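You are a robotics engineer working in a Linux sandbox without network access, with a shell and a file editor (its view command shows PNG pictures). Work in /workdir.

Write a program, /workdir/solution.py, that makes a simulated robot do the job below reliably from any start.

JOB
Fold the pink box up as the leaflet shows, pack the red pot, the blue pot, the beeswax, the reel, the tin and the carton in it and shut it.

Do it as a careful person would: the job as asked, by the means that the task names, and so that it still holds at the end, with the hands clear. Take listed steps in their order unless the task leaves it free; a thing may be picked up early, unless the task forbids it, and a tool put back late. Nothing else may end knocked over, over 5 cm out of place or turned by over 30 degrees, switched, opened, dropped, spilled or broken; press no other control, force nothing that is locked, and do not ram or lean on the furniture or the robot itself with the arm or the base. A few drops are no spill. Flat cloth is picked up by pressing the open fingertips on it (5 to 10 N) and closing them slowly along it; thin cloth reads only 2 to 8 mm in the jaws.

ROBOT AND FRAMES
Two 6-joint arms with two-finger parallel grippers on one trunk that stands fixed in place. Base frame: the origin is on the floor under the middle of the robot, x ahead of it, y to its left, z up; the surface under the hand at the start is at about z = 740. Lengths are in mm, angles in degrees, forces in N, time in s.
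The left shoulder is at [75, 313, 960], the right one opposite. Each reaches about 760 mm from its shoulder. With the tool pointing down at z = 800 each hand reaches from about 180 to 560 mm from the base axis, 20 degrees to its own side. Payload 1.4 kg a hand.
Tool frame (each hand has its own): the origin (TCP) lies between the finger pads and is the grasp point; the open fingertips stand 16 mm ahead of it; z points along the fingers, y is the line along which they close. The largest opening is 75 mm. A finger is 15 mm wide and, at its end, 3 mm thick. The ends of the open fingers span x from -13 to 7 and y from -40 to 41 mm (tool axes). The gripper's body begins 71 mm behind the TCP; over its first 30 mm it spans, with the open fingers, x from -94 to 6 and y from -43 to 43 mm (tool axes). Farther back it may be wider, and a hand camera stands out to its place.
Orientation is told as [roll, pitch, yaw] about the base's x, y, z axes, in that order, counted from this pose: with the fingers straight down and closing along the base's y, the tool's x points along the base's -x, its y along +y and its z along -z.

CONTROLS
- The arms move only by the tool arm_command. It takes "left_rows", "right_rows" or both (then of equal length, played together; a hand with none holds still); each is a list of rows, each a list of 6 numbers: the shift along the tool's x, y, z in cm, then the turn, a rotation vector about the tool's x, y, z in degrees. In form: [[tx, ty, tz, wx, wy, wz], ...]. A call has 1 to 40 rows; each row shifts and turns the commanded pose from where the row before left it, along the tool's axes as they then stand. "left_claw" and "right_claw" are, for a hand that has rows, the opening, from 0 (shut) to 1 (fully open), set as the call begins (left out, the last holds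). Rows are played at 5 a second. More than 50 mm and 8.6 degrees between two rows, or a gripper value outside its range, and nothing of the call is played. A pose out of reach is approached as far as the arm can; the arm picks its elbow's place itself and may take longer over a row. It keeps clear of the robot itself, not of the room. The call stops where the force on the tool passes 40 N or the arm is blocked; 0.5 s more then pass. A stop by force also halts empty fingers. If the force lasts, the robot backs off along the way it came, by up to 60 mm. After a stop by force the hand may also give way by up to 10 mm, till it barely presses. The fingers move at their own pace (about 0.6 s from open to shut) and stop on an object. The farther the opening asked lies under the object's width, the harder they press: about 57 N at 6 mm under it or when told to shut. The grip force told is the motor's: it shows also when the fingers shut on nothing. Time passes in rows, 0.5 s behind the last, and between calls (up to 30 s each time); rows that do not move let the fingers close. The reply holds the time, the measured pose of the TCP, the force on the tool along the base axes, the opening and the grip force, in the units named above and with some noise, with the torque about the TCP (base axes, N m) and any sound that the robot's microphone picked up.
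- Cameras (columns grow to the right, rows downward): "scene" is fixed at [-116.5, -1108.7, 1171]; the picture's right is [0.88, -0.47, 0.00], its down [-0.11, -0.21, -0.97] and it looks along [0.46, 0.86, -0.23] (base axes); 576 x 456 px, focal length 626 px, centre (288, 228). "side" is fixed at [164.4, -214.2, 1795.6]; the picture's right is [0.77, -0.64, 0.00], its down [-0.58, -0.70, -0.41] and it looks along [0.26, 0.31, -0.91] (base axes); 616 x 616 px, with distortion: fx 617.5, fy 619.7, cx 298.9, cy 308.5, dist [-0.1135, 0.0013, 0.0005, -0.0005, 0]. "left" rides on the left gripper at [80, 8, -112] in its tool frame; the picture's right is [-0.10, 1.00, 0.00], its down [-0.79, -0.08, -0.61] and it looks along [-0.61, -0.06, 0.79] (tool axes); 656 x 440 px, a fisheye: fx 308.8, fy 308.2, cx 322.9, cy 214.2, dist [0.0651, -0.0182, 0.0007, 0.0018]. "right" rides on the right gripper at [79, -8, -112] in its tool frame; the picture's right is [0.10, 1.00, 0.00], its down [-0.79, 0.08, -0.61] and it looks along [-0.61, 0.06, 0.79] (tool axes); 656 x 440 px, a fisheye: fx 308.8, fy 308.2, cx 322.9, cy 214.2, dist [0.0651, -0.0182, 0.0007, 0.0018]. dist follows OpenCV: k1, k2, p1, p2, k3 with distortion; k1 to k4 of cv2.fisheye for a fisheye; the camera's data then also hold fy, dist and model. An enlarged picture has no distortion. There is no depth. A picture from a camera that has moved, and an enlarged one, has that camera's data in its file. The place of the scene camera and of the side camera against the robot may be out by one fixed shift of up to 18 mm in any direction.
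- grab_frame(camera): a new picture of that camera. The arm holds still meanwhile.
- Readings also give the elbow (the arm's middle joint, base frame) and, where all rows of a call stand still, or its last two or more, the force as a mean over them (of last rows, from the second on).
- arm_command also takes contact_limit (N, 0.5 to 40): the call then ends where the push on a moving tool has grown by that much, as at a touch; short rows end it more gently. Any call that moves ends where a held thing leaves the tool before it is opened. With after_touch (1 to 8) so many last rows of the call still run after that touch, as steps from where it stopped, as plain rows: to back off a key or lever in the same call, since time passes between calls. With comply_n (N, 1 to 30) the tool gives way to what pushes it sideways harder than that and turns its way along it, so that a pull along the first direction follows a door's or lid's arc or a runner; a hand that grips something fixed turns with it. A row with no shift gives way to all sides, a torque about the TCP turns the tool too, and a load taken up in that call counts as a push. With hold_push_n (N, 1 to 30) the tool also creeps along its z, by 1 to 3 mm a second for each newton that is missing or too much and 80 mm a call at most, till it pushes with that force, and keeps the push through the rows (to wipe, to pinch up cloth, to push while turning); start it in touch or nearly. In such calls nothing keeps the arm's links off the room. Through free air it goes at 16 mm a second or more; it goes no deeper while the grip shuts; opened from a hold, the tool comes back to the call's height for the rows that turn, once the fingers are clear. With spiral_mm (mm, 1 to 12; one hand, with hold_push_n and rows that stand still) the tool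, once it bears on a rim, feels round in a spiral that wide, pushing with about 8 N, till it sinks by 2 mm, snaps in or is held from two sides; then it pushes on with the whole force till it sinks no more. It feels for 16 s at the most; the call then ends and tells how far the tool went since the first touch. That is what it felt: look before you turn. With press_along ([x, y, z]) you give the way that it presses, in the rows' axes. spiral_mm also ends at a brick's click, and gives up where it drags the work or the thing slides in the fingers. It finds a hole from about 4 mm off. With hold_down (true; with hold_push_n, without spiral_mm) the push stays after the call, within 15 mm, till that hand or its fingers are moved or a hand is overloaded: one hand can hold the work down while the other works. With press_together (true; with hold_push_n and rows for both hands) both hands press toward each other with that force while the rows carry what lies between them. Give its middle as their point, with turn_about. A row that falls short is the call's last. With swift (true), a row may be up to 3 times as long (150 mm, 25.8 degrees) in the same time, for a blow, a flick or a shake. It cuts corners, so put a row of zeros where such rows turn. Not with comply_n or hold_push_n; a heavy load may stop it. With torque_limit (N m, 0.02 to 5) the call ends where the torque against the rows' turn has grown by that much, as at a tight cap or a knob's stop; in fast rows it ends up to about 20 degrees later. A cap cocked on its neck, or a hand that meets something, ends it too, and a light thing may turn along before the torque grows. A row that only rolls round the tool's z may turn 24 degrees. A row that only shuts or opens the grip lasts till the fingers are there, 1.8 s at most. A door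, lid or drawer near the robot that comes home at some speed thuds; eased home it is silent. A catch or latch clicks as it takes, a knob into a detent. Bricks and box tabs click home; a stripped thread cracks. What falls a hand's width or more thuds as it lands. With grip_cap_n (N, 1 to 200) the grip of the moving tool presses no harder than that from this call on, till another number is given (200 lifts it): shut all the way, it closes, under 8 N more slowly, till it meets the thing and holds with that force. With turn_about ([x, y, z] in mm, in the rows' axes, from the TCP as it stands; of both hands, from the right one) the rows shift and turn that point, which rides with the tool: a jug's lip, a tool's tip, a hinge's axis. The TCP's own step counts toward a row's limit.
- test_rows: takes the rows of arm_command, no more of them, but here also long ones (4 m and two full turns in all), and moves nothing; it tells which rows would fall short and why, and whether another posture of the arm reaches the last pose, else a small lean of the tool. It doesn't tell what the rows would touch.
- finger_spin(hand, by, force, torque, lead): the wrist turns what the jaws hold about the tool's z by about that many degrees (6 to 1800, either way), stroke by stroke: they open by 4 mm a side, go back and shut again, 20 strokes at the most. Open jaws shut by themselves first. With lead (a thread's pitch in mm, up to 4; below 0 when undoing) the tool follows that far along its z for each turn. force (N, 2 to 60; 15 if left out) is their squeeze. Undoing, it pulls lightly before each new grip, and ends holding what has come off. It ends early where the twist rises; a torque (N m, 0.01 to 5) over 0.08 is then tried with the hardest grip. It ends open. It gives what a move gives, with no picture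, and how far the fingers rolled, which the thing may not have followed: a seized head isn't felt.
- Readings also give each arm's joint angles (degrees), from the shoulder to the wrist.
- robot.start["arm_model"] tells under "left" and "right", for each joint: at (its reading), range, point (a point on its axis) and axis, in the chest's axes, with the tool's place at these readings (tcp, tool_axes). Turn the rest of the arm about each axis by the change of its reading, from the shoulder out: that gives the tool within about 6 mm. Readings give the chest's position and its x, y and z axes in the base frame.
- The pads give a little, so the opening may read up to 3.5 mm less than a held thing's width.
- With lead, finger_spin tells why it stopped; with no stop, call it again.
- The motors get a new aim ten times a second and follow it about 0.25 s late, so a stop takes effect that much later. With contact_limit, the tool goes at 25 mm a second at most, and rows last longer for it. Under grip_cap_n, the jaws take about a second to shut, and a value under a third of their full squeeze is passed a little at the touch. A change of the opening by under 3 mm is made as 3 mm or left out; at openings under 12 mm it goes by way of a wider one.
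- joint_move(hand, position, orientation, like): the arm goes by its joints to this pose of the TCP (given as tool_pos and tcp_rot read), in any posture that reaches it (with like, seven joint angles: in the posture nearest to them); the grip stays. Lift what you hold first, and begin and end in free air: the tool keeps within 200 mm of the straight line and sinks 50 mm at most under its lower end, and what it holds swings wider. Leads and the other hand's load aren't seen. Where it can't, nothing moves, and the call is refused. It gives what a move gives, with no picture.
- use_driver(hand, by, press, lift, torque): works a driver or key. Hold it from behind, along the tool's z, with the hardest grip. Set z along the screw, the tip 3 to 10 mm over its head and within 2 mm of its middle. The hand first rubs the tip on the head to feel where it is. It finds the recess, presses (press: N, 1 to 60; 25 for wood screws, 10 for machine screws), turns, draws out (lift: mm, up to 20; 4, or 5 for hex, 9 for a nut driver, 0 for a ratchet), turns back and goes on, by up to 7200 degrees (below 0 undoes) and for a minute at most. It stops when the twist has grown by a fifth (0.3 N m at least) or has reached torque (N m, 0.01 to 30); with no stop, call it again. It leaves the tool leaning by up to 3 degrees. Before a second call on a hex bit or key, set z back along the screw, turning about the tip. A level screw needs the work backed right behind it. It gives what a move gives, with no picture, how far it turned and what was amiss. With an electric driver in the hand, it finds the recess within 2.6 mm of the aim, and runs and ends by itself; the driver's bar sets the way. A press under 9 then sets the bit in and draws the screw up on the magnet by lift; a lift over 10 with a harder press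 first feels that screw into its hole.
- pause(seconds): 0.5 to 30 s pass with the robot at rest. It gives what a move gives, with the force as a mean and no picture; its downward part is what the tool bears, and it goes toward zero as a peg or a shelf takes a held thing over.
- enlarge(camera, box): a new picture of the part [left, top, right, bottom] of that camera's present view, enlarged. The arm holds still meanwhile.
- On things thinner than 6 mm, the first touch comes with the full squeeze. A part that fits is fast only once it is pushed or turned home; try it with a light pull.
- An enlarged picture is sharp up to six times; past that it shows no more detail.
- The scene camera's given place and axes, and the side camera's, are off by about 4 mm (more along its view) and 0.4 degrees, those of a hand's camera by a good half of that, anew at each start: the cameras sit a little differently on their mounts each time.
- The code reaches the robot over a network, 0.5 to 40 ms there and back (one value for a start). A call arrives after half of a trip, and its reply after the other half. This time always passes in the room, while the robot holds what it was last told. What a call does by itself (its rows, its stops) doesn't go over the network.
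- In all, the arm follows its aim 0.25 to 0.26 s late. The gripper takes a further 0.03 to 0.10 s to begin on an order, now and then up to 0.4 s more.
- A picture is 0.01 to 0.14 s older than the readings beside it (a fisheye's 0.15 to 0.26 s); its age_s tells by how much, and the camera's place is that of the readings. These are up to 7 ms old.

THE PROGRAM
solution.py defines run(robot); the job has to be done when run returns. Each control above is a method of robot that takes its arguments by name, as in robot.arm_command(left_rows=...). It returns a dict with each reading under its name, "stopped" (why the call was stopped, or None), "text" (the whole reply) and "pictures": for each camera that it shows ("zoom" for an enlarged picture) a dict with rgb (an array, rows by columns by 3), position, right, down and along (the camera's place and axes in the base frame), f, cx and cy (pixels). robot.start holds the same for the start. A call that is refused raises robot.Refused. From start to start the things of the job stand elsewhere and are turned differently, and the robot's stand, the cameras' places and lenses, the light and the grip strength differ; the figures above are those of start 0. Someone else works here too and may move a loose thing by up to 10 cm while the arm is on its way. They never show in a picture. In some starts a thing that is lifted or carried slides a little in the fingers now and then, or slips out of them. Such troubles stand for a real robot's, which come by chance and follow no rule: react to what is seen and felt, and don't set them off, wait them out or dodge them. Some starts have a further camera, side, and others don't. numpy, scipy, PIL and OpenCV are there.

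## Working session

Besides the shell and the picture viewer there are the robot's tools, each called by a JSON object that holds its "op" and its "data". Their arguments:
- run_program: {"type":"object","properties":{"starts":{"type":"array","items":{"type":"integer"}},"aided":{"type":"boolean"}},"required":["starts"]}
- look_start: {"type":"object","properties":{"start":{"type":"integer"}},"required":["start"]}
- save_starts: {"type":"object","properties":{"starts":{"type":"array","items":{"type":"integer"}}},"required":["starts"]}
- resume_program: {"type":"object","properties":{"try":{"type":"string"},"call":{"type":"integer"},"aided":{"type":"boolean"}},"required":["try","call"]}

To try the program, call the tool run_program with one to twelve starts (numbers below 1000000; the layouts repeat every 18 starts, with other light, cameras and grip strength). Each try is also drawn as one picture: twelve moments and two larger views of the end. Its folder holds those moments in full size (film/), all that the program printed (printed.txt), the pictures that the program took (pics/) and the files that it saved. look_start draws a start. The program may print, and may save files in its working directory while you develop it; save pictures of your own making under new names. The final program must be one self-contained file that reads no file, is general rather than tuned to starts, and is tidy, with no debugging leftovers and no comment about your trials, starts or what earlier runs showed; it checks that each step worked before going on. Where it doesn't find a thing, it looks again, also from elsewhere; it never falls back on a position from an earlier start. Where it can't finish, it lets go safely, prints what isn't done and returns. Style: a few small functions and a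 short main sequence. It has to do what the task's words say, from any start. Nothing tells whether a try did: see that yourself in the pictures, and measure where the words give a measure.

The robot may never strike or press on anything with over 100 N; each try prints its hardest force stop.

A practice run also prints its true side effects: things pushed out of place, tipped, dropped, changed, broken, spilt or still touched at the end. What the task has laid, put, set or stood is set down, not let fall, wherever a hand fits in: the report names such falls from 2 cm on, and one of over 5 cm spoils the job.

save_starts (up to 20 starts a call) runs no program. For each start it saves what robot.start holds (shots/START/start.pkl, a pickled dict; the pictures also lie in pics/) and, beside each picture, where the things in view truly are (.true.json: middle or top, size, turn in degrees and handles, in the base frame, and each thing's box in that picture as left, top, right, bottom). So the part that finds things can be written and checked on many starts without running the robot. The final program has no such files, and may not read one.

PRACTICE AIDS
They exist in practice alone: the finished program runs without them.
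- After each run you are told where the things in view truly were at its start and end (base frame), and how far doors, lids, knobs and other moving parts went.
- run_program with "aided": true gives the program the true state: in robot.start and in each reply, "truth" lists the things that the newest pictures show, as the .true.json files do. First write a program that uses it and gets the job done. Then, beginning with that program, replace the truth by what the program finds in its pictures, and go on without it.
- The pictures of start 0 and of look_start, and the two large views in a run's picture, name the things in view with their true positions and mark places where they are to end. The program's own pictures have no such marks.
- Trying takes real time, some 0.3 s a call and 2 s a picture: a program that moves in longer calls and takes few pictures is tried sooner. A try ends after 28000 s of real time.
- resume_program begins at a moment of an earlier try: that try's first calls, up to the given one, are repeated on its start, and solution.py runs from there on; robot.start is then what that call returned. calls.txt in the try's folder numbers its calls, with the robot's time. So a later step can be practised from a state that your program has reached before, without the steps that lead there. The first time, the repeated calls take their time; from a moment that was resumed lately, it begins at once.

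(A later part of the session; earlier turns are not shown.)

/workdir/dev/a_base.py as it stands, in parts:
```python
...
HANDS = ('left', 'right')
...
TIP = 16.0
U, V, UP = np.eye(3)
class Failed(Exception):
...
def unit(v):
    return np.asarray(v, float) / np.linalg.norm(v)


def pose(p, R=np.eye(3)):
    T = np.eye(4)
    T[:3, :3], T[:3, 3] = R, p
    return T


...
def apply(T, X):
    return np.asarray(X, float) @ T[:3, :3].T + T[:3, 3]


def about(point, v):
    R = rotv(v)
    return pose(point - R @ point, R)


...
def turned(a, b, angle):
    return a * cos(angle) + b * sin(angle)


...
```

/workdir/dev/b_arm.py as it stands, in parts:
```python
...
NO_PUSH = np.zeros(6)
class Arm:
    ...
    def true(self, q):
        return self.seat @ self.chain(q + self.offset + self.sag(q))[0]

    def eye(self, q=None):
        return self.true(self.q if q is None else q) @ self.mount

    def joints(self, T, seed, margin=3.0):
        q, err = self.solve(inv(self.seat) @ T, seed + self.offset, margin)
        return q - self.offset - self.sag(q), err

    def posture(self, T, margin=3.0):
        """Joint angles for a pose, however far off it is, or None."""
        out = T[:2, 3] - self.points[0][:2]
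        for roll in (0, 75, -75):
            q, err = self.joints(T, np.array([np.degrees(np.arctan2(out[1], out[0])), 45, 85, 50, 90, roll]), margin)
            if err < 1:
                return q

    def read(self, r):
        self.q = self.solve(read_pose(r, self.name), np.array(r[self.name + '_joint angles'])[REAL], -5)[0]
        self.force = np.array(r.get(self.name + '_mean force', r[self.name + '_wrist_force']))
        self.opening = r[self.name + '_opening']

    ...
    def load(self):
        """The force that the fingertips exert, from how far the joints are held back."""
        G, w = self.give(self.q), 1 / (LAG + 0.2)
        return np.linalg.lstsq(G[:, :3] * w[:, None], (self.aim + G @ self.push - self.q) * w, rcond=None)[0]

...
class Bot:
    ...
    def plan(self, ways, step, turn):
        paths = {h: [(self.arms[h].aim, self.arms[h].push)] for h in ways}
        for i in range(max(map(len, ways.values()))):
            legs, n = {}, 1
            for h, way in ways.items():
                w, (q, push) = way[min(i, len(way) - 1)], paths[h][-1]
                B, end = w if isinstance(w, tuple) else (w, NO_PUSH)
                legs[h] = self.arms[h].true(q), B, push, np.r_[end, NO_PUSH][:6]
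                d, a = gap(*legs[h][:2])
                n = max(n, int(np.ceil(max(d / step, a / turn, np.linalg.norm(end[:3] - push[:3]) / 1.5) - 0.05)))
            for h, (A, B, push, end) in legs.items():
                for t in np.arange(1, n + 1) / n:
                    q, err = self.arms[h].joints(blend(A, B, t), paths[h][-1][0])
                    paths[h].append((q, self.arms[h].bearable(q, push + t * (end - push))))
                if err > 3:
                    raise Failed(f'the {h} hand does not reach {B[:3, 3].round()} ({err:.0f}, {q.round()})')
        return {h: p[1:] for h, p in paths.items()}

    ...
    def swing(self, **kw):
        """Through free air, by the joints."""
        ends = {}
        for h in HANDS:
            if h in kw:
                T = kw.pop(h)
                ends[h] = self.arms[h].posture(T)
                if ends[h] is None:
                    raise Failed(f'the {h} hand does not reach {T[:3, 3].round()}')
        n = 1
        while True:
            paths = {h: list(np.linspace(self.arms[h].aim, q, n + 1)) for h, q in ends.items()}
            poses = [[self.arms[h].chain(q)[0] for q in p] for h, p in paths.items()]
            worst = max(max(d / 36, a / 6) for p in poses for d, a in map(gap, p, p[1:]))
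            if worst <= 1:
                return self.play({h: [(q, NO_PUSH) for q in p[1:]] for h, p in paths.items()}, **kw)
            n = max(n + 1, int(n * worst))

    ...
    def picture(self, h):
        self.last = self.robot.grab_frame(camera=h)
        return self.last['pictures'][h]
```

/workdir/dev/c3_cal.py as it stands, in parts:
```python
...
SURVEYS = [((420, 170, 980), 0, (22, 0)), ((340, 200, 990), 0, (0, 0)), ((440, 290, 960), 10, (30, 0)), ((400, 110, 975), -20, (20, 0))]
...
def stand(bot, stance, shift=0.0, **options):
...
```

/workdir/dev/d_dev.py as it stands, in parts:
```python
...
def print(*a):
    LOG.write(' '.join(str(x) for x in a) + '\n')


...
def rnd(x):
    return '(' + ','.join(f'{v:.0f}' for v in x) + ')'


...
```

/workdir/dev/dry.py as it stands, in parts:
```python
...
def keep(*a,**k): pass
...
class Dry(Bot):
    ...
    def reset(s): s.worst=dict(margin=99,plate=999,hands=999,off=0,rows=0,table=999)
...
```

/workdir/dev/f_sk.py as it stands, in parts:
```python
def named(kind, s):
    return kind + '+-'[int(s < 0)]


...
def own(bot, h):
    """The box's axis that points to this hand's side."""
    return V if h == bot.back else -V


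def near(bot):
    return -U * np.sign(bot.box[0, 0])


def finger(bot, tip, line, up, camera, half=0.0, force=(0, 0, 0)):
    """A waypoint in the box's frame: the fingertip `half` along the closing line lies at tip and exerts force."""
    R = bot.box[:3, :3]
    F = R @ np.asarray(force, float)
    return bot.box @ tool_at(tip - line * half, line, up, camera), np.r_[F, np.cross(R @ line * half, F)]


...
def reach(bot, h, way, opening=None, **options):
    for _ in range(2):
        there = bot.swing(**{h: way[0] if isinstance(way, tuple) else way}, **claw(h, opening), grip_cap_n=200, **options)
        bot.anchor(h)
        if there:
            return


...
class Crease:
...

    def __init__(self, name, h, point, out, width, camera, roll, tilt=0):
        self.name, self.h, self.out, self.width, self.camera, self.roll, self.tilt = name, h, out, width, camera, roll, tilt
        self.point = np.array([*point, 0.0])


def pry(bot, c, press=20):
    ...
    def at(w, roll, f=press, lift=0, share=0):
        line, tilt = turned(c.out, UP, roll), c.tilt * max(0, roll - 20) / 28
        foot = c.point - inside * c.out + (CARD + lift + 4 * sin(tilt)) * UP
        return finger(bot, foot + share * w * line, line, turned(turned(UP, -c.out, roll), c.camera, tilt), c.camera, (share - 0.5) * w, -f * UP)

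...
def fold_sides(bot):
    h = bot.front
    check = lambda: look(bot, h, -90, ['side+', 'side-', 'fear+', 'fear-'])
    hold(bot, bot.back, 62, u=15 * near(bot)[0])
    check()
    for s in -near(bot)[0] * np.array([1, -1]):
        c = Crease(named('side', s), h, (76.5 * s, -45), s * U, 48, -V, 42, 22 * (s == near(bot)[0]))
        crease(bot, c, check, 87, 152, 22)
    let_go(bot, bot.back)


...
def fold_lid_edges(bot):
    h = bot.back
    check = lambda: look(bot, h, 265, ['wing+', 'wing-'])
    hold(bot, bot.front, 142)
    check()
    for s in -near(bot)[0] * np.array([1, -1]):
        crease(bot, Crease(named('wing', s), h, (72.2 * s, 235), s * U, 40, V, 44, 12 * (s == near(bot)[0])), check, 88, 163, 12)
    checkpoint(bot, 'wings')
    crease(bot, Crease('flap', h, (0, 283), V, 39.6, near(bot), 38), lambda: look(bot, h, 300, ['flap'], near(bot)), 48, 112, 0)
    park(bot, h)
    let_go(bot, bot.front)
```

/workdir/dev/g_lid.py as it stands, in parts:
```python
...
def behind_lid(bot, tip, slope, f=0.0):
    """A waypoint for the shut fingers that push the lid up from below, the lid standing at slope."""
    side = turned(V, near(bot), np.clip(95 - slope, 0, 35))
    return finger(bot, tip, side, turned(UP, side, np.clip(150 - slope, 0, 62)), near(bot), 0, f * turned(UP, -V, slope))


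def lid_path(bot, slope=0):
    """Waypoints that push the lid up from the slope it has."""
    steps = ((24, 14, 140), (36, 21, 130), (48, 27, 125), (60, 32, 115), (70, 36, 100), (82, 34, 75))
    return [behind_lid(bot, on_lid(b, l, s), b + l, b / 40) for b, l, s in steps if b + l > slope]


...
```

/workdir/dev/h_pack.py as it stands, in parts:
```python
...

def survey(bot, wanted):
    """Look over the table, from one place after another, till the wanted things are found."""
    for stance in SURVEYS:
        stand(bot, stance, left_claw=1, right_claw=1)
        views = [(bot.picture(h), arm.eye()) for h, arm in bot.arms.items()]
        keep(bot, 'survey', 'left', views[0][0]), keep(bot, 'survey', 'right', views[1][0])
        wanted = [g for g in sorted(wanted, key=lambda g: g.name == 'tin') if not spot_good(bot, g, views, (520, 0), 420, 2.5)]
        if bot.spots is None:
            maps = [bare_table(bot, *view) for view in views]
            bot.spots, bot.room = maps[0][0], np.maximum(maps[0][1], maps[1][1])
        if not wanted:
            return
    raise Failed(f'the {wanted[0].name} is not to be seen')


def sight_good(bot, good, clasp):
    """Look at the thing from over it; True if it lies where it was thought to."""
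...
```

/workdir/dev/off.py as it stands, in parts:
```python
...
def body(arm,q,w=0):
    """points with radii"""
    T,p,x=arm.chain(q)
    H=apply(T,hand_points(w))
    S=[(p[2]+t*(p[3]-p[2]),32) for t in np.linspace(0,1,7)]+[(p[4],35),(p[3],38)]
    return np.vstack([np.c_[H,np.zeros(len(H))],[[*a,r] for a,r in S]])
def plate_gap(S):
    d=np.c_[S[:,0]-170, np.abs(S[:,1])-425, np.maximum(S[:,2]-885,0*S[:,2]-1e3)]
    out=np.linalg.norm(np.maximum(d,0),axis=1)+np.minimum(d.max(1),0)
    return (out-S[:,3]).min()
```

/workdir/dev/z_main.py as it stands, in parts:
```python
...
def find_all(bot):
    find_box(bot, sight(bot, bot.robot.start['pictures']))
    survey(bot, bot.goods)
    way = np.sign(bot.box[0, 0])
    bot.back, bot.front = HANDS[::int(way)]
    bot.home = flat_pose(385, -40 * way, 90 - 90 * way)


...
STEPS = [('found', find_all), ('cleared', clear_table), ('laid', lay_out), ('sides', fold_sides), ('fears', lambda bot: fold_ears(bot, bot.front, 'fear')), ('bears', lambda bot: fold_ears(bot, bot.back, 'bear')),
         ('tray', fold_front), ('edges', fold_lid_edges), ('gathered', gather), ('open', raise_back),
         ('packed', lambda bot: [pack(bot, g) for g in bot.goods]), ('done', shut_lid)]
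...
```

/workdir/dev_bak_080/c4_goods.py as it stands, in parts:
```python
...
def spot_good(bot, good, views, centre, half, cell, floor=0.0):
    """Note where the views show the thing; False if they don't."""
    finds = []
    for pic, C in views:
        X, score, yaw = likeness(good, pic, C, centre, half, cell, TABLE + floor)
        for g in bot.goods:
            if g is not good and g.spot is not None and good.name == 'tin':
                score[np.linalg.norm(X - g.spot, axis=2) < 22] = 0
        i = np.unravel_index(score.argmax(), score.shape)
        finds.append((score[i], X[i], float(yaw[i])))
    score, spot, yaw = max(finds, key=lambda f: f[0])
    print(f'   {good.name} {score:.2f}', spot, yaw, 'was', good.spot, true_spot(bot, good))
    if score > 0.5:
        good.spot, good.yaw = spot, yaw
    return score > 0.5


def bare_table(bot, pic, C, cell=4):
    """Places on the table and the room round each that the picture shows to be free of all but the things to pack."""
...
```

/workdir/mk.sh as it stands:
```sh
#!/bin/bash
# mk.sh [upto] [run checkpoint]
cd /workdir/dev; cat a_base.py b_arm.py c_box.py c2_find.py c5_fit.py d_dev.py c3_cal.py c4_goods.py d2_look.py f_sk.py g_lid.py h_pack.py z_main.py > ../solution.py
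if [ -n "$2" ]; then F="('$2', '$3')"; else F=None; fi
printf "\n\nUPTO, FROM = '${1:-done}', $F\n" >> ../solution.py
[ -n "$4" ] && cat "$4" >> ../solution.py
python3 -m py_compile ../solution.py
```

```bash
cd /workdir; cat dev/dry.py; cat t4.py | head -60; python3 - <<'EOF'
import pickle,glob,numpy as np
np.set_printoptions(precision=1,suppress=True,linewidth=200)
for f in sorted(glob.glob('runs/0[78]*/ck_laid.pkl')):
    n,start,arms,state,things=pickle.load(open(f,'rb'))
    print(f[5:17],*[ (arms[h]['offset'],arms[h]['seat'][:3,3]) for h in arms], arms['left']['hi'] if 'start17' in f else '')
EOF
```

```text
"""Kinematics-only run."""
exec(open('/workdir/dev/off.py').read())
def report(*a): pass
def checkpoint(*a): pass
def keep(*a,**k): pass
def look(bot,h,v,names,side=None):
    lean, side = (18, own(bot, h)) if side is None else (8, side)
    reach(bot, h, finger(bot, np.array([0, v, 95]), np.cross(UP, side), turned(UP, side, lean), side), 75, hold=1)
class Dry(Bot):
    def __init__(s,n=7,box=None,**angles):
        class R:
            start=globals()['start'](n)
            def pause(**k): return s.reply
        Bot.__init__(s,R)
        t=things(n); s.box=flat_pose(*(box or (*t['pink box']['centre'][:2],t['pink box']['yaw'])))
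        s.angles=dict(dict.fromkeys([*NAMES,'roll'],0.0),**angles); s.goods=goods()
        for g in s.goods: g.spot,g.yaw=np.array(t[g.name]['centre'][:2]),t[g.name]['yaw']
        way=np.sign(s.box[0,0]); s.back,s.front=HANDS[::int(way)]
        s.reset()
    def take(s,r): pass
    def reset(s): s.worst=dict(margin=99,plate=999,hands=999,off=0,rows=0,table=999)
    def play(s,paths,hold=0,**o):
        paths=s.split(paths)
        for h,p in paths.items():
            a=s.arms[h]
            if h+'_claw' in o: a.opening=max(o[h+'_claw']*75, 45 if o.get('grip_cap_n',200)<15 else 0)
            rows=a.rows(p)[0]
            big=max(max(np.linalg.norm(r[:3])/5,np.linalg.norm(r[3:])/8.6) for r in rows)
            if big>1: print('ROW TOO LONG',big)
        for i in range(len(p)):
            for h,p in paths.items():
                a=s.arms[h]; a.aim,a.push=p[i]; a.q=a.aim.copy()
                q=a.q+a.offset; qc=q+a.give(q)@a.push
                w=s.worst
                w['margin']=min(w['margin'],np.minimum(qc-a.lo,a.hi-qc).min())
                w['plate']=min(w['plate'],plate_gap(body(a,q,a.opening)),plate_gap(body(a,qc,a.opening)))
                w['off']=max(w['off'],gap(a.chain(qc)[0],a.chain(q)[0])[0])
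                S=body(a,q,a.opening); w['table']=min(w['table'],(S[:,2]-S[:,3]).min()-TABLE)
            L,R=[body(a,a.q,a.opening) for a in s.arms.values()]
            w['hands']=min(w['hands'],(np.linalg.norm(L[:,None,:3]-R[None,:,:3],axis=2)-L[:,None,3]-R[None,:,3]).min())
            w['rows']+=1
        return True
    def anchor(s,h): pass
    def test(s,tag,f,*a,**k):
        s.reset()
        try: f(s,*a,**k)
        except Failed as e: print('  FAILED',e)
        print(tag,' '.join(f'{k}={v:.0f}' for k,v in s.worst.items()),end=' | ')
exec(open('/workdir/dev/dry.py').read())
import time
def sight_good(bot,good,clasp):
    park(bot,other(clasp.h))
    T=[T for T in (clasp.at(good.spot,90,35),clasp.at(good.spot,55,35),clasp.at(good.spot,40,110)) if reaches(bot,clasp.h,T,3.5)]
    reach(bot,clasp.h,T[0],75); return True
def carry(bot,good,clasp,goal,toward,floor):
    at, to = lambda *z: clasp.at(good.spot, *z), lambda z,b=0: clasp.at(goal, z, b, toward)
    move(bot,clasp.h,[at(10,45),at(0,0),at(CARRY,0),to(CARRY),to(0),to(CARRY),to(CARRY,35)],clasp.width)
    if not floor: print(f'{good.name[:4]}:{clasp.h[0]}{clasp.lean}{rnd(goal)}',end=' ')
    good.spot=goal; good.yaw+=toward-clasp.toward; return True
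def report(bot,tag,*a):
    if tag=='drawn': print('DRAWN',end=' ')
def spot_good(*a): return True
SV=pickle.load(open('/tmp/startviews.pkl','rb'))
for n in map(int,sys.argv[1:]):
    t0=time.time(); b=Dry(n); T=things(n); print(n,end=': ')
    s=np.arange(-460,461,12.); b.spots=np.dstack(np.meshgrid(450+s,s,indexing='ij')).reshape(-1,2)
    foot=T['teal peg bar']['centre'][0]+250 if 'teal peg bar' in T else 686
    b.room=np.minimum(np.minimum(foot-b.spots[:,0],b.spots[:,0]-410),np.minimum(b.spots[:,1]+420,420-b.spots[:,1]))
    way=np.sign(b.box[0,0]); b.home=flat_pose(385, -40 * way, 90 - 90 * way)
    print(f'foot {foot:.0f} home {b.home[0,3]:.0f}',end=' ')
    b.test('cal',lambda b:[stand(b,s,np.clip(0.6 * apply(b.box, [0, 70, 0])[1] - 15, -130, 130)) for s in SIGHTS]+[stand(b,s) for s in SURVEYS])
    b.test('clear',clear_table); b.test('drag',drag,b.home)
    b.angles.update({k:90 for k in ('side+','side-','fear+','fear-','bear+','bear-','front','wing+','wing-')},roll=180,flap=50)
    b.test('gather',gather); b.angles.update(back=47,lid=8)
    b.test('pack',lambda b:[pack(b,g) for g in b.goods]); print(f'{time.time()-t0:.0f}s')
079_start1/c (array([-0.6, -0.1,  0.5, -1.4, -3.2, -0.1]), array([7.6, 0.6, 0.2])) (array([-0.6,  1.1,  0.5, -1.2, -0.5, -1.3]), array([20.9, -0.9,  1.4])) 
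079_start16/ (array([-0.6,  0.6,  1. ,  2.4, -2. , -0.2]), array([15.4,  3.3, -1.3])) (array([-0.6,  0.9,  0.3,  2.1, -2.2,  0.6]), array([14.1, -1.7, -1.5])) 
079_start2/c (array([ 0.6,  0.3,  0.6, -1.8,  2.3, -2.2]), array([13.6, -2.6, -1.2])) (array([ 0.5,  0.5,  0.2, -0.9,  1.1,  2.2]), array([11.1,  1.7,  1.1])) 
079_start8/c (array([ 0.3,  0.6,  0.2, -3. ,  0.5, -1.5]), array([ 9.4, -3.8,  2.5])) (array([ 0.2,  0.6,  0.5, -2. ,  1.4, -1.1]), array([17.8,  3.6,  0.4])) 
080_start1/c (array([-0.6, -0.1,  0.4, -1.4, -3.2, -0.1]), array([ 6.3,  1.6, -0.1])) (array([-0.6,  1.1,  0.4, -1.1, -0.5, -1.3]), array([20.7, -0.4,  1.2])) 
080_start10/ (array([-0.1,  0.6,  0.5, -1.8, -1.3, -2.5]), array([ 7.8, -2.2,  2. ])) (array([-0.2,  0.3,  0.3,  0.8,  0.2,  3.2]), array([12.1, -1.8, -0.6])) 
080_start12/ (array([ 0. ,  0.4,  0.6, -1.7,  0.8, -0.8]), array([ 5.8, -0.6,  0.8])) (array([-0.2,  0.5,  0.2,  1.7, -1.4,  1.9]), array([15.1, -3.7, -2.2])) 
080_start16/ (array([-0.6,  0.8,  0.6,  2.7, -1.9,  0. ]), array([14.1,  1.8, -1.6])) (array([-0.5,  0.9,  0.3,  2.1, -2.3,  0.6]), array([14.9, -2.8, -1.5])) 
080_start17/ (array([-0.2,  1. ,  0.4,  4.8, -0.2, -0. ]), array([30.8,  2.2, -2.8])) (array([ 0.4,  0.8,  0.1, -2.8,  0.5, -0.7]), array([-1.4, -0.9,  1.7])) [173. 118. 175.  88. 178. 118.]
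080_start2/c (array([ 0.5,  0.4,  0.6, -1.9,  2.3, -2.3]), array([14.4, -3.5, -1.4])) (array([ 0.5,  0.4,  0.2, -0.8,  1. ,  2.2]), array([11.8,  1.1,  0.1])) 
080_start8/c (array([ 0.3,  0.6,  0.2, -3. ,  0.6, -1.4]), array([ 7.5, -4.1,  2.8])) (array([ 0.2,  0.5,  0.6, -2.1,  1.5, -1.1]), array([18.8,  5. ,  0.8])) 
```

```bash
cd /workdir; cat dev/off.py | head -40; cat t7.py | head -50
```

```text
import pickle, json, sys, glob, builtins, os
os.chdir('/tmp')
exec(open('/workdir/solution.py').read())
print = builtins.print
def start(n): return pickle.load(open(f'/workdir/shots/{n}/start.pkl','rb'))
def things(n):
    out={}
    for f in glob.glob(f'/workdir/shots/{n}/pics/*.true.json'):
        d=json.load(open(f))
        for t in (d if isinstance(d,list) else d.get('things',d)): out.setdefault(t['name'],t)
    return out
def kept(run,tag=''):
    return [dict(pickle.load(open(f,'rb')),file=f) for f in sorted(glob.glob(f'/workdir/runs/{run}/k[0-9]*{tag}.pkl'))]
def offbot(s):
    class R: start=s
    return Bot(R)
def hand_points(w=0):
    P=[]
    for s in (1,-1):
        for x,t,z in ((5.5,1.7,16),(-5.5,1.7,16),(6,5,0),(-15,5,0),(6,6.5,-10),(-26,6.5,-10),(6,15,-34),(-48,15,-34),(6,24,-52),(-94,10,-55)):
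            P.append((x,s*(w/2+t),z))
        P+=[(x,s*43,z) for x in (8,-94,-45) for z in (-71,-88)]
    P+=[(-44+29*np.cos(a),29*np.sin(a),z) for a in np.arange(8)*np.pi/4 for z in (-110,-150,-195)]
    P+=[(88+a,b,-118+c) for a in (-16,16) for b in (-22,22) for c in (-16,16)]
    return np.array(P,float)
def body(arm,q,w=0):
    """points with radii"""
    T,p,x=arm.chain(q)
    H=apply(T,hand_points(w))
    S=[(p[2]+t*(p[3]-p[2]),32) for t in np.linspace(0,1,7)]+[(p[4],35),(p[3],38)]
    return np.vstack([np.c_[H,np.zeros(len(H))],[[*a,r] for a,r in S]])
def plate_gap(S):
    d=np.c_[S[:,0]-170, np.abs(S[:,1])-425, np.maximum(S[:,2]-885,0*S[:,2]-1e3)]
    out=np.linalg.norm(np.maximum(d,0),axis=1)+np.minimum(d.max(1),0)
    return (out-S[:,3]).min()
exec(open('/workdir/dev/dry.py').read())
for box in ((385,-40,0),(398,-30,5),(372,-50,-5),(385,40,180)):
    b=Dry(16 if box[2]==180 else 0,box); b.angles.update({k:90 for k in ('side+','side-','fear+','fear-','bear+','bear-','front','wing+','wing-')},roll=180,flap=50,back=34,lid=8)
    b.test('push',push_lid); b.test('free',free_front); b.test('tuck',lambda b:[tuck_flap(b,clamp(b,((135,70,0,10),(156,90,3,0))),0),reach(b,b.front,finger(b,np.array([0,-135,110])+6*near(b),V,turned(UP,near(b),8),near(b)))]); park(b,b.back)
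    b.test('look',lambda b:reach(b,b.front,finger(b,np.array([0,0,230])+54*near(b),np.cross(UP,near(b)),turned(UP,near(b),8),near(b)))); print()
print(apply(inv(b.box)@astride(b,156,82)[0],[[0,37.5,16],[0,-37.5,16],[0,0,-50]]),astride(b,156,82)[1])
```

```bash
cd /workdir; python3 - <<'EOF'
p='dev/b_arm.py'; s=open(p).read()
s=s.replace('''    def read(self, r):''','''    def eased(self, T):
        """The pose, leaned about the fingertips toward the arm's foot by as little as brings it within reach."""
        tip = apply(T, TIP * UP)
        for lean in range(0, 13, 2):
            leaned = about(tip, lean * unit(np.cross(UP, self.points[0] - tip))) @ T
            if self.posture(leaned) is not None:
                if lean: print('   eased', self.name, lean, T[:3, 3].round())
                return leaned
        raise Failed(f'the {self.name} hand does not reach {T[:3, 3].round()}')

    def read(self, r):''')
s=s.replace('''                legs[h] = self.arms[h].true(q), B, push, np.r_[end, NO_PUSH][:6]
''','''                B = B if self.arms[h].joints(B, q)[1] < 3 else self.arms[h].eased(B)
                legs[h] = self.arms[h].true(q), B, push, np.r_[end, NO_PUSH][:6]
''')
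s=s.replace('''        ends = {}
        for h in HANDS:
            if h in kw:
                T = kw.pop(h)
                ends[h] = self.arms[h].posture(T)
                if ends[h] is None:
                    raise Failed(f'the {h} hand does not reach {T[:3, 3].round()}')
''','''        ends = {h: self.arms[h].posture(self.arms[h].eased(kw.pop(h))) for h in HANDS if h in kw}
''')
open(p,'w').write(s)

p='dev/f_sk.py'; s=open(p).read()
s=s.replace("def __init__(self, name, h, point, out, width, camera, roll, tilt=0):","def __init__(self, name, h, point, out, width, camera, roll, tilts=(0, 0)):")
s=s.replace("self.roll, self.tilt = name, h, out, width, camera, roll, tilt","self.roll, self.tilts = name, h, out, width, camera, roll, tilts")
s=s.replace("c.tilt * max(0, roll - 20) / 28","np.interp(roll, (20, 48), c.tilts)")
s=s.replace("48, -V, 42, 22 * (s == near(bot)[0]))","48, -V, 42, (0, 22) if s == near(bot)[0] else (10, 5))")
s=s.replace("40, V, 44, 12 * (s == near(bot)[0]))","40, V, 44, (0, 12) if s == near(bot)[0] else (5, 0))")
open(p,'w').write(s)

p='dev/c4_goods.py'; s=open(p).read()
s=s.replace('''    if score > 0.5:
        good.spot, good.yaw = spot, yaw
    return score > 0.5''','''    found = score > (0.38 if good.colour else 0.5)
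    if found:
        good.spot, good.yaw = spot, yaw
    return found''')
open(p,'w').write(s)

p='dev/h_pack.py'; s=open(p).read()
a=s.index('def survey('); b=s.index('def sight_good(')
s=s[:a]+'''def survey(bot, wanted):
    """Look over the table, from one place after another, till the wanted things are found; the tin is what is left when the others are."""
    views, wanted = [], sorted(wanted, key=lambda g: g.colour is None)
    for stance in SURVEYS:
        stand(bot, stance, left_claw=1, right_claw=1)
        views += [(bot.picture(h), arm.eye()) for h, arm in bot.arms.items()]
        keep(bot, 'survey', 'left', views[-2][0]), keep(bot, 'survey', 'right', views[-1][0])
        while wanted and spot_good(bot, wanted[0], views, (520, 0), 420, 2.5):
            wanted.pop(0)
        if not wanted:
            return views
    raise Failed(f'the {wanted[0].name} is not to be seen')


'''+s[b:]
open(p,'w').write(s)

p='dev/z_main.py'; s=open(p).read()
s=s.replace('''    survey(bot, bot.goods)
''','''    maps = [bare_table(bot, *view) for view in survey(bot, bot.goods)]
    bot.spots, bot.room = maps[0][0], np.max([room for _, room in maps], 0)
''')
open(p,'w').write(s)
EOF
./mk.sh done
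cat > t8.py <<'EOF'
exec(open('/workdir/dev/dry.py').read())
def look(bot,h,v,groups,side=None,height=95):
    lean, side = (18, own(bot, h)) if side is None else (8, side)
    z=height
    reach(bot, h, finger(bot, np.array([0, v, z]) + (lean < 10) * 0.4 * (z - 95) * side, np.cross(UP, side), turned(UP, side, lean), side), 75, hold=2)
def flap_juts(bot):
    reach(bot, bot.front, finger(bot, np.array([0, -112, 110]), V, turned(UP, near(bot), 8), near(bot)), 75, hold=2); return 0
def wrap(name,after):
    f=globals()[name]
    def g(bot,*a,**k):
        r=f(bot,*a,**k); after(bot,*a); return r
    globals()[name]=g
wrap('pry',lambda b,c,*a:b.angles.update({c.name:20}))
wrap('sweep',lambda b,c,*a:b.angles.update({c.name:90 if c.name!='flap' else 55}))
wrap('turn_ear',lambda b,h,k,s:b.angles.update({named(k,s):72 if b.angles[named(k,s)] else 15}))
wrap('set_ear',lambda b,h,k,s:b.angles.update({named(k,s):91}))
wrap('raise_front',lambda b,*a:b.angles.update(front=40))
def lk(b,*a): b.angles.update(front=90,roll=180); b.clicks+=2
wrap('lock_front',lk)
wrap('push_lid',lambda b:b.angles.update(back=34,lid=8))
eas=[]
def print(*a,**k):
    if a and a[0]=='   eased': eas.append((a[1][0],a[2],rnd(a[3])))
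    else: builtins.print(*a,**k)
rng=np.random.default_rng(int(sys.argv[1]))
for i in range(int(sys.argv[2])):
    way=rng.choice([1,1,-1]); r=lambda a:rng.choice([-a,a])
    box=(385+r(10),-40*way+r(10),90-90*way+r(5))
    b=Dry(0 if way>0 else 16,box); off=r(4); sx=rng.choice([-3,25])
    for a in b.arms.values(): a.offset[3]=off; a.seat=pose([sx,0,0])
    print(box,off,sx)
    for n,f in STEPS[3:8]+[STEPS[9],STEPS[11]]:
        b.reset(); eas.clear()
        try: f(b)
        except Failed as e: print('  FAILED',n,e)
        w=b.worst
        if eas or w['plate']<0 or w['margin']<-1: print('   ',n,'eased',len(eas),max(eas,key=lambda e:e[1]) if eas else '',f"plate={w['plate']:.0f} margin={w['margin']:.0f}")
EOF
for i in 1 2 3 4; do python3 t8.py $i 3 > /tmp/t8_$i.txt 2>&1 & done; wait; cat /tmp/t8_*.txt | sed 's/np.int64//g' | cut -c1-150
```

```text
((395), (-30), (5)) -4 -3
((395), (30), (175)) 4 -3
((395), (-50), (-5)) 4 25
((375), (30), (175)) -4 25
    open eased 0  plate=-20 margin=12
((375), (-50), (5)) 4 25
    open eased 0  plate=-20 margin=11
((375), (50), (175)) 4 -3
((375), (30), (175)) -4 25
    open eased 0  plate=-20 margin=12
((395), (30), (175)) -4 -3
((375), (-50), (-5)) 4 25
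((395), (50), (185)) 4 25
((375), (30), (185)) -4 -3
((395), (-30), (-5)) 4 25
```

```bash
cd /workdir; cat > /tmp/t9.py <<'EOF'
exec(open('/workdir/dev/dry.py').read())
for sx in (15,25,35):
  b=Dry(0,(375,-50,5))
  for a in b.arms.values(): a.seat=pose([sx,0,0])
  out=[]
  W=[behind_lid(b, np.array([0, 335, 90]), 0)]+[behind_lid(b, np.array([0, v, z]), 0) for v, z in ((330, 12), (297, 7))]+lid_path(b)+[behind_lid(b, np.array([0, 310, 110]), 40)]
  for T,_ in W:
    a=b.arms['left']; q=a.posture(T); S=body(a,q+a.offset,0); out.append(round(plate_gap(S)))
  print(sx,out)
EOF
python3 /tmp/t9.py
```

```text
15 [-4, -10, -7, 12, 35, 60, 85, 99, 94, 10]
25 [-4, -20, -17, 6, 31, 55, 78, 92, 86, 1]
35 [-12, -30, -27, -3, 29, 51, 71, 85, 79, 1]
```

```bash
cd /workdir; cat > /tmp/t9.py <<'EOF'
exec(open('/workdir/dev/dry.py').read())
for turn in (35,25,15,5):
 def behind_lid(bot, tip, slope, f=0.0):
    side = turned(V, near(bot), np.clip(95 - slope, 0, turn))
    return finger(bot, tip, side, turned(UP, side, np.clip(150 - slope, 0, 62)), near(bot), 0, f * turned(UP, -V, slope))
 for box,sx in (((375,-50,5),25),((395,-30,-5),-3),((395,-50,5),-3),((375,-30,-5),25)):
  b=Dry(0,box)
  for a in b.arms.values(): a.seat=pose([sx,0,0])
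  out=[]
  W=[behind_lid(b, np.array([0, 335, 90]), 0)]+[behind_lid(b, np.array([0, v, z]), 0) for v, z in ((330, 12), (297, 7))]+lid_path(b)[:3]
  for T,_ in W:
    a=b.arms['left']; q=a.posture(T)
    if q is None: out.append('X'); continue
    S=body(a,q+a.offset,0); out.append(f'{plate_gap(S):.0f}/{np.minimum(q-a.lo,a.hi-q).min():.0f}/{(S[:,2]-S[:,3])[20:].min()-740:.0f}')
  print(turn,box,*out)
EOF
python3 /tmp/t9.py
```

```text
35 (375, -50, 5) -4/26/109 -20/26/31 -17/22/26 6/12/125 31/11/157 55/25/177
35 (395, -30, -5) 96/26/109 95/26/31 93/27/26 88/31/125 94/35/157 121/30/176
35 (395, -50, 5) 27/27/109 28/28/31 31/30/26 38/22/125 59/22/157 88/36/177
35 (375, -30, -5) 48/26/109 47/26/31 45/26/26 41/30/125 56/29/157 80/31/176
25 (375, -50, 5) -4/26/109 -10/26/31 -7/26/26 12/21/125 33/20/157 55/25/177
25 (395, -30, -5) 111/26/109 110/26/31 107/26/26 103/27/125 108/29/157 121/30/176
25 (395, -50, 5) 37/26/109 38/26/31 41/27/26 48/32/125 67/31/157 88/36/177
25 (375, -30, -5) 62/27/109 62/27/31 59/26/26 55/26/125 67/29/157 80/31/176
15 (375, -50, 5) 4/28/109 5/27/31 7/26/26 18/27/125 39/30/157 57/30/177
15 (395, -30, -5) 130/19/109 129/28/31 126/27/26 122/26/125 126/26/157 128/28/176
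15 (395, -50, 5) 52/26/109 53/26/31 56/26/26 62/27/125 78/31/157 92/36/177
15 (375, -30, -5) 82/22/109 81/30/31 78/28/26 74/26/125 80/26/157 86/28/176
5 (375, -50, 5) 23/29/109 24/30/31 27/28/26 34/26/125 50/27/157 66/30/176
5 (395, -30, -5) X 152/11/31 149/21/26 144/27/125 144/26/157 145/26/176
5 (395, -50, 5) 71/28/109 72/29/31 75/27/26 81/26/125 94/27/157 105/30/176
5 (375, -30, -5) 105/7/109 104/18/31 101/28/26 96/27/125 97/26/157 101/26/176
```

```bash
cd /workdir; sed -i 's/np.clip(95 - slope, 0, 35)/np.clip(95 - slope, 0, 20)/' dev/g_lid.py; ./mk.sh done; rm -rf dev_bak_087; cp -r dev dev_bak_087; cat sm.py
```

```text
import sys,re,glob
# sm.py run : one line per start
for d in sorted(glob.glob(f'/workdir/runs/{sys.argv[1]}_*'),key=lambda d:int(d.split('start')[1])):
    L=open(d+'/log.txt').read().splitlines(); out=[]; n=0; st=0
    for l in L:
        if l.startswith('   look') or l.startswith('calibrated'): n+=1
        if 'stop:' in l and 'left the tool' not in l: st+=1
        if l.startswith('CHECKPOINT'):
            w=l.split()
            if w[1] not in ('raised','wings','cleared'): out.append(f'{w[1]}:{w[2]}/{n}'+('!'*st)); n=st=0
        if 'juts' in l: out.append('j%.1f'%float(l.split()[-1]))
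        if l.startswith('FAILED'): out.append(l)
    last=[l for l in L if l.startswith('   look')][-1:]
    print(d.split('/')[-1],' '.join(out),'|',last[0][8:] if last else '')
```

{"op": "run_program", "data": {"starts": [0,3,4,5,6,7,9,11,13,14,15,17], "aided": true}}

```text
start 0: the program ran to its end; ended at 1017 s after 506 calls; force stops 0; side effects: none; picture: runs/087_start0/film.png
truly, at the start (base frame, mm): pink box middle [386.0, -24.0, 741.0], turned 5.0 degrees; red pot middle [537.0, 235.0, 751.0], turned -177.0 degrees; pink box inside top [386.0, -22.0, 743.0], turned 5.0 degrees; blue pot middle [512.0, 352.0, 751.0], turned 20.0 degrees; beeswax middle [591.0, -194.0, 749.0], turned 19.0 degrees; reel middle [608.0, 58.0, 750.0], turned 126.0 degrees; tin middle [535.0, 51.0, 749.0], turned -180.0 degrees; carton middle [607.0, -77.0, 750.0], turned 64.0 degrees; purple t-shirt middle [447.0, 669.0, 765.0], its own corners (two of the hem, then the upper outer ends) [[380.0, 667.0, 742.0], [446.0, 644.0, 767.0], [424.0, 749.0, 741.0], [426.0, 591.0, 741.0]], the middle of its top edge [517.0, 741.0, 741.0], 20% lying open; teal peg bar middle [436.0, -528.0, 753.0], turned -87.0 degrees; pink peg bar middle [486.0, -532.0, 753.0], turned 88.0 degrees; pink box lid flap middle [360.0, 277.0, 741.0], turned to 0.0 degrees (shut 90.0, open 0.0); pink peg bar middle [536.0, -528.0, 753.0], turned -89.0 degrees; pink box inner wall middle [400.0, -183.0, 741.0], turned to 0.0 degrees (shut 90.0, open 0.0); pink box left front ear middle [295.0, -139.0, 741.0], turned to -0.0 degrees (shut 90.0, open 0.0); pink box wall top middle [398.0, -156.0, 741.0], turned to -0.0 degrees (shut 90.0, open 0.0)
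truly, at the end (base frame, mm): pink box middle [390.0, -39.0, 742.0], turned -1.0 degrees; red pot middle [387.0, -173.0, 751.0], turned 135.0 degrees; pink box inside top [390.0, -37.0, 743.0], turned -1.0 degrees; blue pot middle [315.0, -207.0, 751.0], turned -50.0 degrees; beeswax middle [591.0, -194.0, 749.0], turned 19.0 degrees; reel middle [557.0, -15.0, 750.0], turned 118.0 degrees; tin middle [521.0, -315.0, 749.0], turned 142.0 degrees; carton middle [462.0, -179.0, 750.0], turned -43.0 degrees; pink box wall top middle [388.0, -118.0, 790.0], turned to 85.4 degrees (shut 90.0, open 0.0); pink box inner wall middle [389.0, -114.0, 766.0], turned to 93.7 degrees (shut 90.0, open 0.0); pink box front wall middle [388.0, -121.0, 766.0], turned to 89.4 degrees (shut 90.0, open 0.0); pink box right front ear middle [436.0, -118.0, 766.0], turned to 89.6 degrees (shut 90.0, open 0.0); pink box left front ear middle [341.0, -117.0, 766.0], turned to 89.6 degrees (shut 90.0, open 0.0); pink box right side middle [467.0, -40.0, 766.0], turned to 89.2 degrees (shut 90.0, open 0.0); pink box left side middle [313.0, -38.0, 766.0], turned to 89.2 degrees (shut 90.0, open 0.0); pink box right back ear middle [441.0, 38.0, 766.0], turned to 91.5 degrees (shut 90.0, open 0.0)
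truly, parts that move: pink box lid flap turns from 90 (shut) to 0 (open) degrees: 0 at the start, 0 to 111.7 on the way, 56.2 at the end; pink box inner wall turns from 90 (shut) to 0 (open) degrees: 0 at the start, 0 to 111.5 on the way, 93.7 at the end; pink box left front ear turns from 90 (shut) to 0 (open) degrees: -0 at the start, -54.7 to 172.1 on the way, 89.6 at the end; pink box wall top turns from 90 (shut) to 0 (open) degrees: -0 at the start, -0 to 97.9 on the way, 85.4 at the end; pink box left lid wing turns from 90 (shut) to 0 (open) degrees: 0 at the start, 0 to 172 on the way, 104.4 at the end; pink box left back ear turns from 90 (shut) to 0 (open) degrees: 0 at the start, -54.7 to 172.1 on the way, 92.1 at the end; pink box lid turns from 90 (shut) to 0 (open) degrees: 0 at the start, -0.3 to 123.2 on the way, 121.8 at the end; pink box left side turns from 90 (shut) to 0 (open) degrees: -0 at the start, -0 to 155 on the way, 89.2 at the end

start 3: the program ran to its end; ended at 936 s after 470 calls; force stops 0; side effects: kit bands is still touched; picture: runs/087_start3/film.png
truly, at the start (base frame, mm): pink box middle [401.0, 26.0, 741.0], turned 29.0 degrees; red pot middle [600.0, 360.0, 751.0], turned -87.0 degrees; pink box inside top [400.0, 27.0, 743.0], turned 29.0 degrees; blue pot middle [676.0, 117.0, 751.0], turned 113.0 degrees; beeswax middle [611.0, -129.0, 749.0], turned -129.0 degrees; reel middle [589.0, 82.0, 750.0], turned 80.0 degrees; tin middle [605.0, 296.0, 749.0], turned 70.0 degrees; carton middle [639.0, -10.0, 750.0], turned -139.0 degrees; pink box left front ear middle [364.0, -117.0, 741.0], turned to -0.0 degrees (shut 90.0, open 0.0); pink box left side middle [312.0, -23.0, 741.0],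 turned to -0.0 degrees (shut 90.0, open 0.0); pink box front wall middle [451.0, -67.0, 741.0], turned to -0.0 degrees (shut 90.0, open 0.0); pink box wall top middle [465.0, -91.0, 741.0], turned to -0.0 degrees (shut 90.0, open 0.0); pink box inner wall middle [478.0, -115.0, 741.0], turned to 0.0 degrees (shut 90.0, open 0.0); pink box left back ear middle [262.0, 69.0, 741.0], turned to 0.0 degrees (shut 90.0, open 0.0); pink box back wall middle [350.0, 118.0, 741.0], turned to -0.0 degrees (shut 90.0, open 0.0); pink box right front ear middle [540.0, -20.0, 741.0], turned to -0.0 degrees (shut 90.0, open 0.0)
truly, at the end (base frame, mm): pink box middle [380.0, -36.0, 742.0], turned -7.0 degrees; red pot middle [381.0, -170.0, 751.0], turned -150.0 degrees; pink box inside top [380.0, -34.0, 743.0], turned -7.0 degrees; blue pot middle [323.0, -207.0, 751.0], turned 60.0 degrees; beeswax middle [611.0, -129.0, 749.0], turned -129.0 degrees; reel middle [501.0, -66.0, 750.0], turned 93.0 degrees; tin middle [479.0, -161.0, 749.0], turned 22.0 degrees; carton middle [639.0, -13.0, 806.0], turned -138.0 degrees; pink box right side middle [456.0, -46.0, 766.0], turned to 89.2 degrees (shut 90.0, open 0.0); pink box right back ear middle [440.0, 36.0, 766.0], turned to 89.0 degrees (shut 90.0, open 0.0); box leaflet middle [820.0, 109.0, 873.0], turned -88.0 degrees; pink box right front ear middle [417.0, -120.0, 766.0], turned to 89.6 degrees (shut 90.0, open 0.0); pink box right lid wing middle [477.0, 163.0, 760.0], turned to 92.7 degrees (shut 90.0, open 0.0); pink box back wall middle [394.0, 69.0, 742.0], turned to -0.1 degrees (shut 90.0, open 0.0); pink box lid flap middle [418.0, 256.0, 757.0], turned to 53.0 degrees (shut 90.0, open 0.0); pink box wall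 top middle [370.0, -114.0, 790.0], turned to 90.1 degrees (shut 90.0, open 0.0)
truly, parts that move: pink box left front ear turns from 90 (shut) to 0 (open) degrees: -0 at the start, -69.8 to 172.1 on the way, 89.6 at the end; pink box left side turns from 90 (shut) to 0 (open) degrees: -0 at the start, -0 to 159.6 on the way, 89.4 at the end; pink box front wall turns from 90 (shut) to 0 (open) degrees: -0 at the start, -0.3 to 90.7 on the way, 89.4 at the end; pink box wall top turns from 90 (shut) to 0 (open) degrees: -0 at the start, -0.4 to 97.3 on the way, 90.1 at the end; pink box inner wall turns from 90 (shut) to 0 (open) degrees: 0 at the start, 0 to 110.8 on the way, 89 at the end; pink box left back ear turns from 90 (shut) to 0 (open) degrees: 0 at the start, -69.8 to 172.1 on the way, 91.6 at the end; pink box back wall turns from 90 (shut) to 0 (open) degrees: -0 at the start, -0.3 to 0.3 on the way, -0.1 at the end; pink box right front ear turns from 90 (shut) to 0 (open) degrees: -0 at the start, -36.4 to 172.1 on the way, 89.6 at the end

start 4: the program ran to its end; ended at 1075 s after 583 calls; force stops 0; side effects: none; picture: runs/087_start4/film.png
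truly, at the start (base frame, mm): pink box middle [369.0, -75.0, 741.0], turned -10.0 degrees; red pot middle [560.0, 60.0, 751.0], turned -143.0 degrees; pink box inside top [369.0, -74.0, 743.0], turned -10.0 degrees; blue pot middle [561.0, -37.0, 751.0], turned -4.0 degrees; beeswax middle [541.0, -313.0, 749.0], turned 22.0 degrees; reel middle [577.0, 238.0, 750.0], turned 22.0 degrees; tin middle [576.0, -145.0, 749.0], turned -73.0 degrees; carton middle [666.0, -89.0, 750.0], turned -138.0 degrees; pink box left back ear middle [288.0, 45.0, 741.0], turned to 0.0 degrees (shut 90.0, open 0.0); pink box left lid wing middle [316.0, 146.0, 741.0], turned to 0.0 degrees (shut 90.0, open 0.0); pink box back wall middle [387.0, 29.0, 741.0], turned to -0.0 degrees (shut 90.0, open 0.0); pink box lid middle [405.0, 128.0, 741.0], turned to 0.0 degrees (shut 90.0, open 0.0); pink box left side middle [270.0, -58.0, 741.0], turned to -0.0 degrees (shut 90.0, open 0.0); pink box lid flap middle [421.0, 222.0, 741.0], turned to 0.0 degrees (shut 90.0, open 0.0); pink box right lid wing middle [494.0, 115.0, 741.0], turned to 0.0 degrees (shut 90.0, open 0.0); pink box right back ear middle [486.0, 11.0, 741.0], turned to 0.0 degrees (shut 90.0, open 0.0)
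truly, at the end (base frame, mm): pink box middle [369.0, -38.0, 742.0], turned -8.0 degrees; red pot middle [379.0, -164.0, 751.0], turned 158.0 degrees; pink box inside top [369.0, -36.0, 743.0], turned -8.0 degrees; blue pot middle [561.0, -37.0, 751.0], turned -4.0 degrees; beeswax middle [541.0, -313.0, 749.0], turned 22.0 degrees; reel middle [307.0, -184.0, 750.0], turned -35.0 degrees; tin middle [576.0, -145.0, 749.0], turned -73.0 degrees; carton middle [445.0, -179.0, 750.0], turned -103.0 degrees; pink box right front ear middle [406.0, -122.0, 766.0], turned to 89.6 degrees (shut 90.0, open 0.0); pink box wall top middle [359.0, -115.0, 790.0], turned to 90.2 degrees (shut 90.0, open 0.0); pink box front wall middle [358.0, -119.0, 766.0], turned to 89.4 degrees (shut 90.0, open 0.0); pink box inner wall middle [359.0, -112.0, 766.0], turned to 88.9 degrees (shut 90.0, open 0.0); pink box right side middle [445.0, -48.0, 766.0], turned to 89.2 degrees (shut 90.0, open 0.0); pink box left front ear middle [312.0, -109.0, 766.0], turned to 89.6 degrees (shut 90.0, open 0.0); pink box left side middle [293.0, -28.0, 766.0], turned to 89.6 degrees (shut 90.0, open 0.0); pink box right back ear middle [429.0, 32.0, 766.0], turned to 91.9 degrees (shut 90.0, open 0.0)
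truly, parts that move: pink box left back ear turns from 90 (shut) to 0 (open) degrees: 0 at the start, -75.4 to 172.1 on the way, 91.3 at the end; pink box left lid wing turns from 90 (shut) to 0 (open) degrees: 0 at the start, 0 to 172 on the way, 96.2 at the end; pink box back wall turns from 90 (shut) to 0 (open) degrees: -0 at the start, -0.3 to 0.3 on the way, -0 at the end; pink box lid turns from 90 (shut) to 0 (open) degrees: 0 at the start, -0.3 to 2.1 on the way, 0 at the end; pink box left side turns from 90 (shut) to 0 (open) degrees: -0 at the start, -0 to 160.4 on the way, 89.6 at the end; pink box lid flap turns from 90 (shut) to 0 (open) degrees: 0 at the start, 0 to 110.8 on the way, 54.7 at the end; pink box right lid wing turns from 90 (shut) to 0 (open) degrees: 0 at the start, 0 to 172 on the way, 95 at the end; pink box right back ear turns from 90 (shut) to 0 (open) degrees: 0 at the start, -30.8 to 172.1 on the way, 91.9 at the end

start 5: the program ran to its end; ended at 965 s after 474 calls; force stops 0; side effects: none; picture: runs/087_start5/film.png
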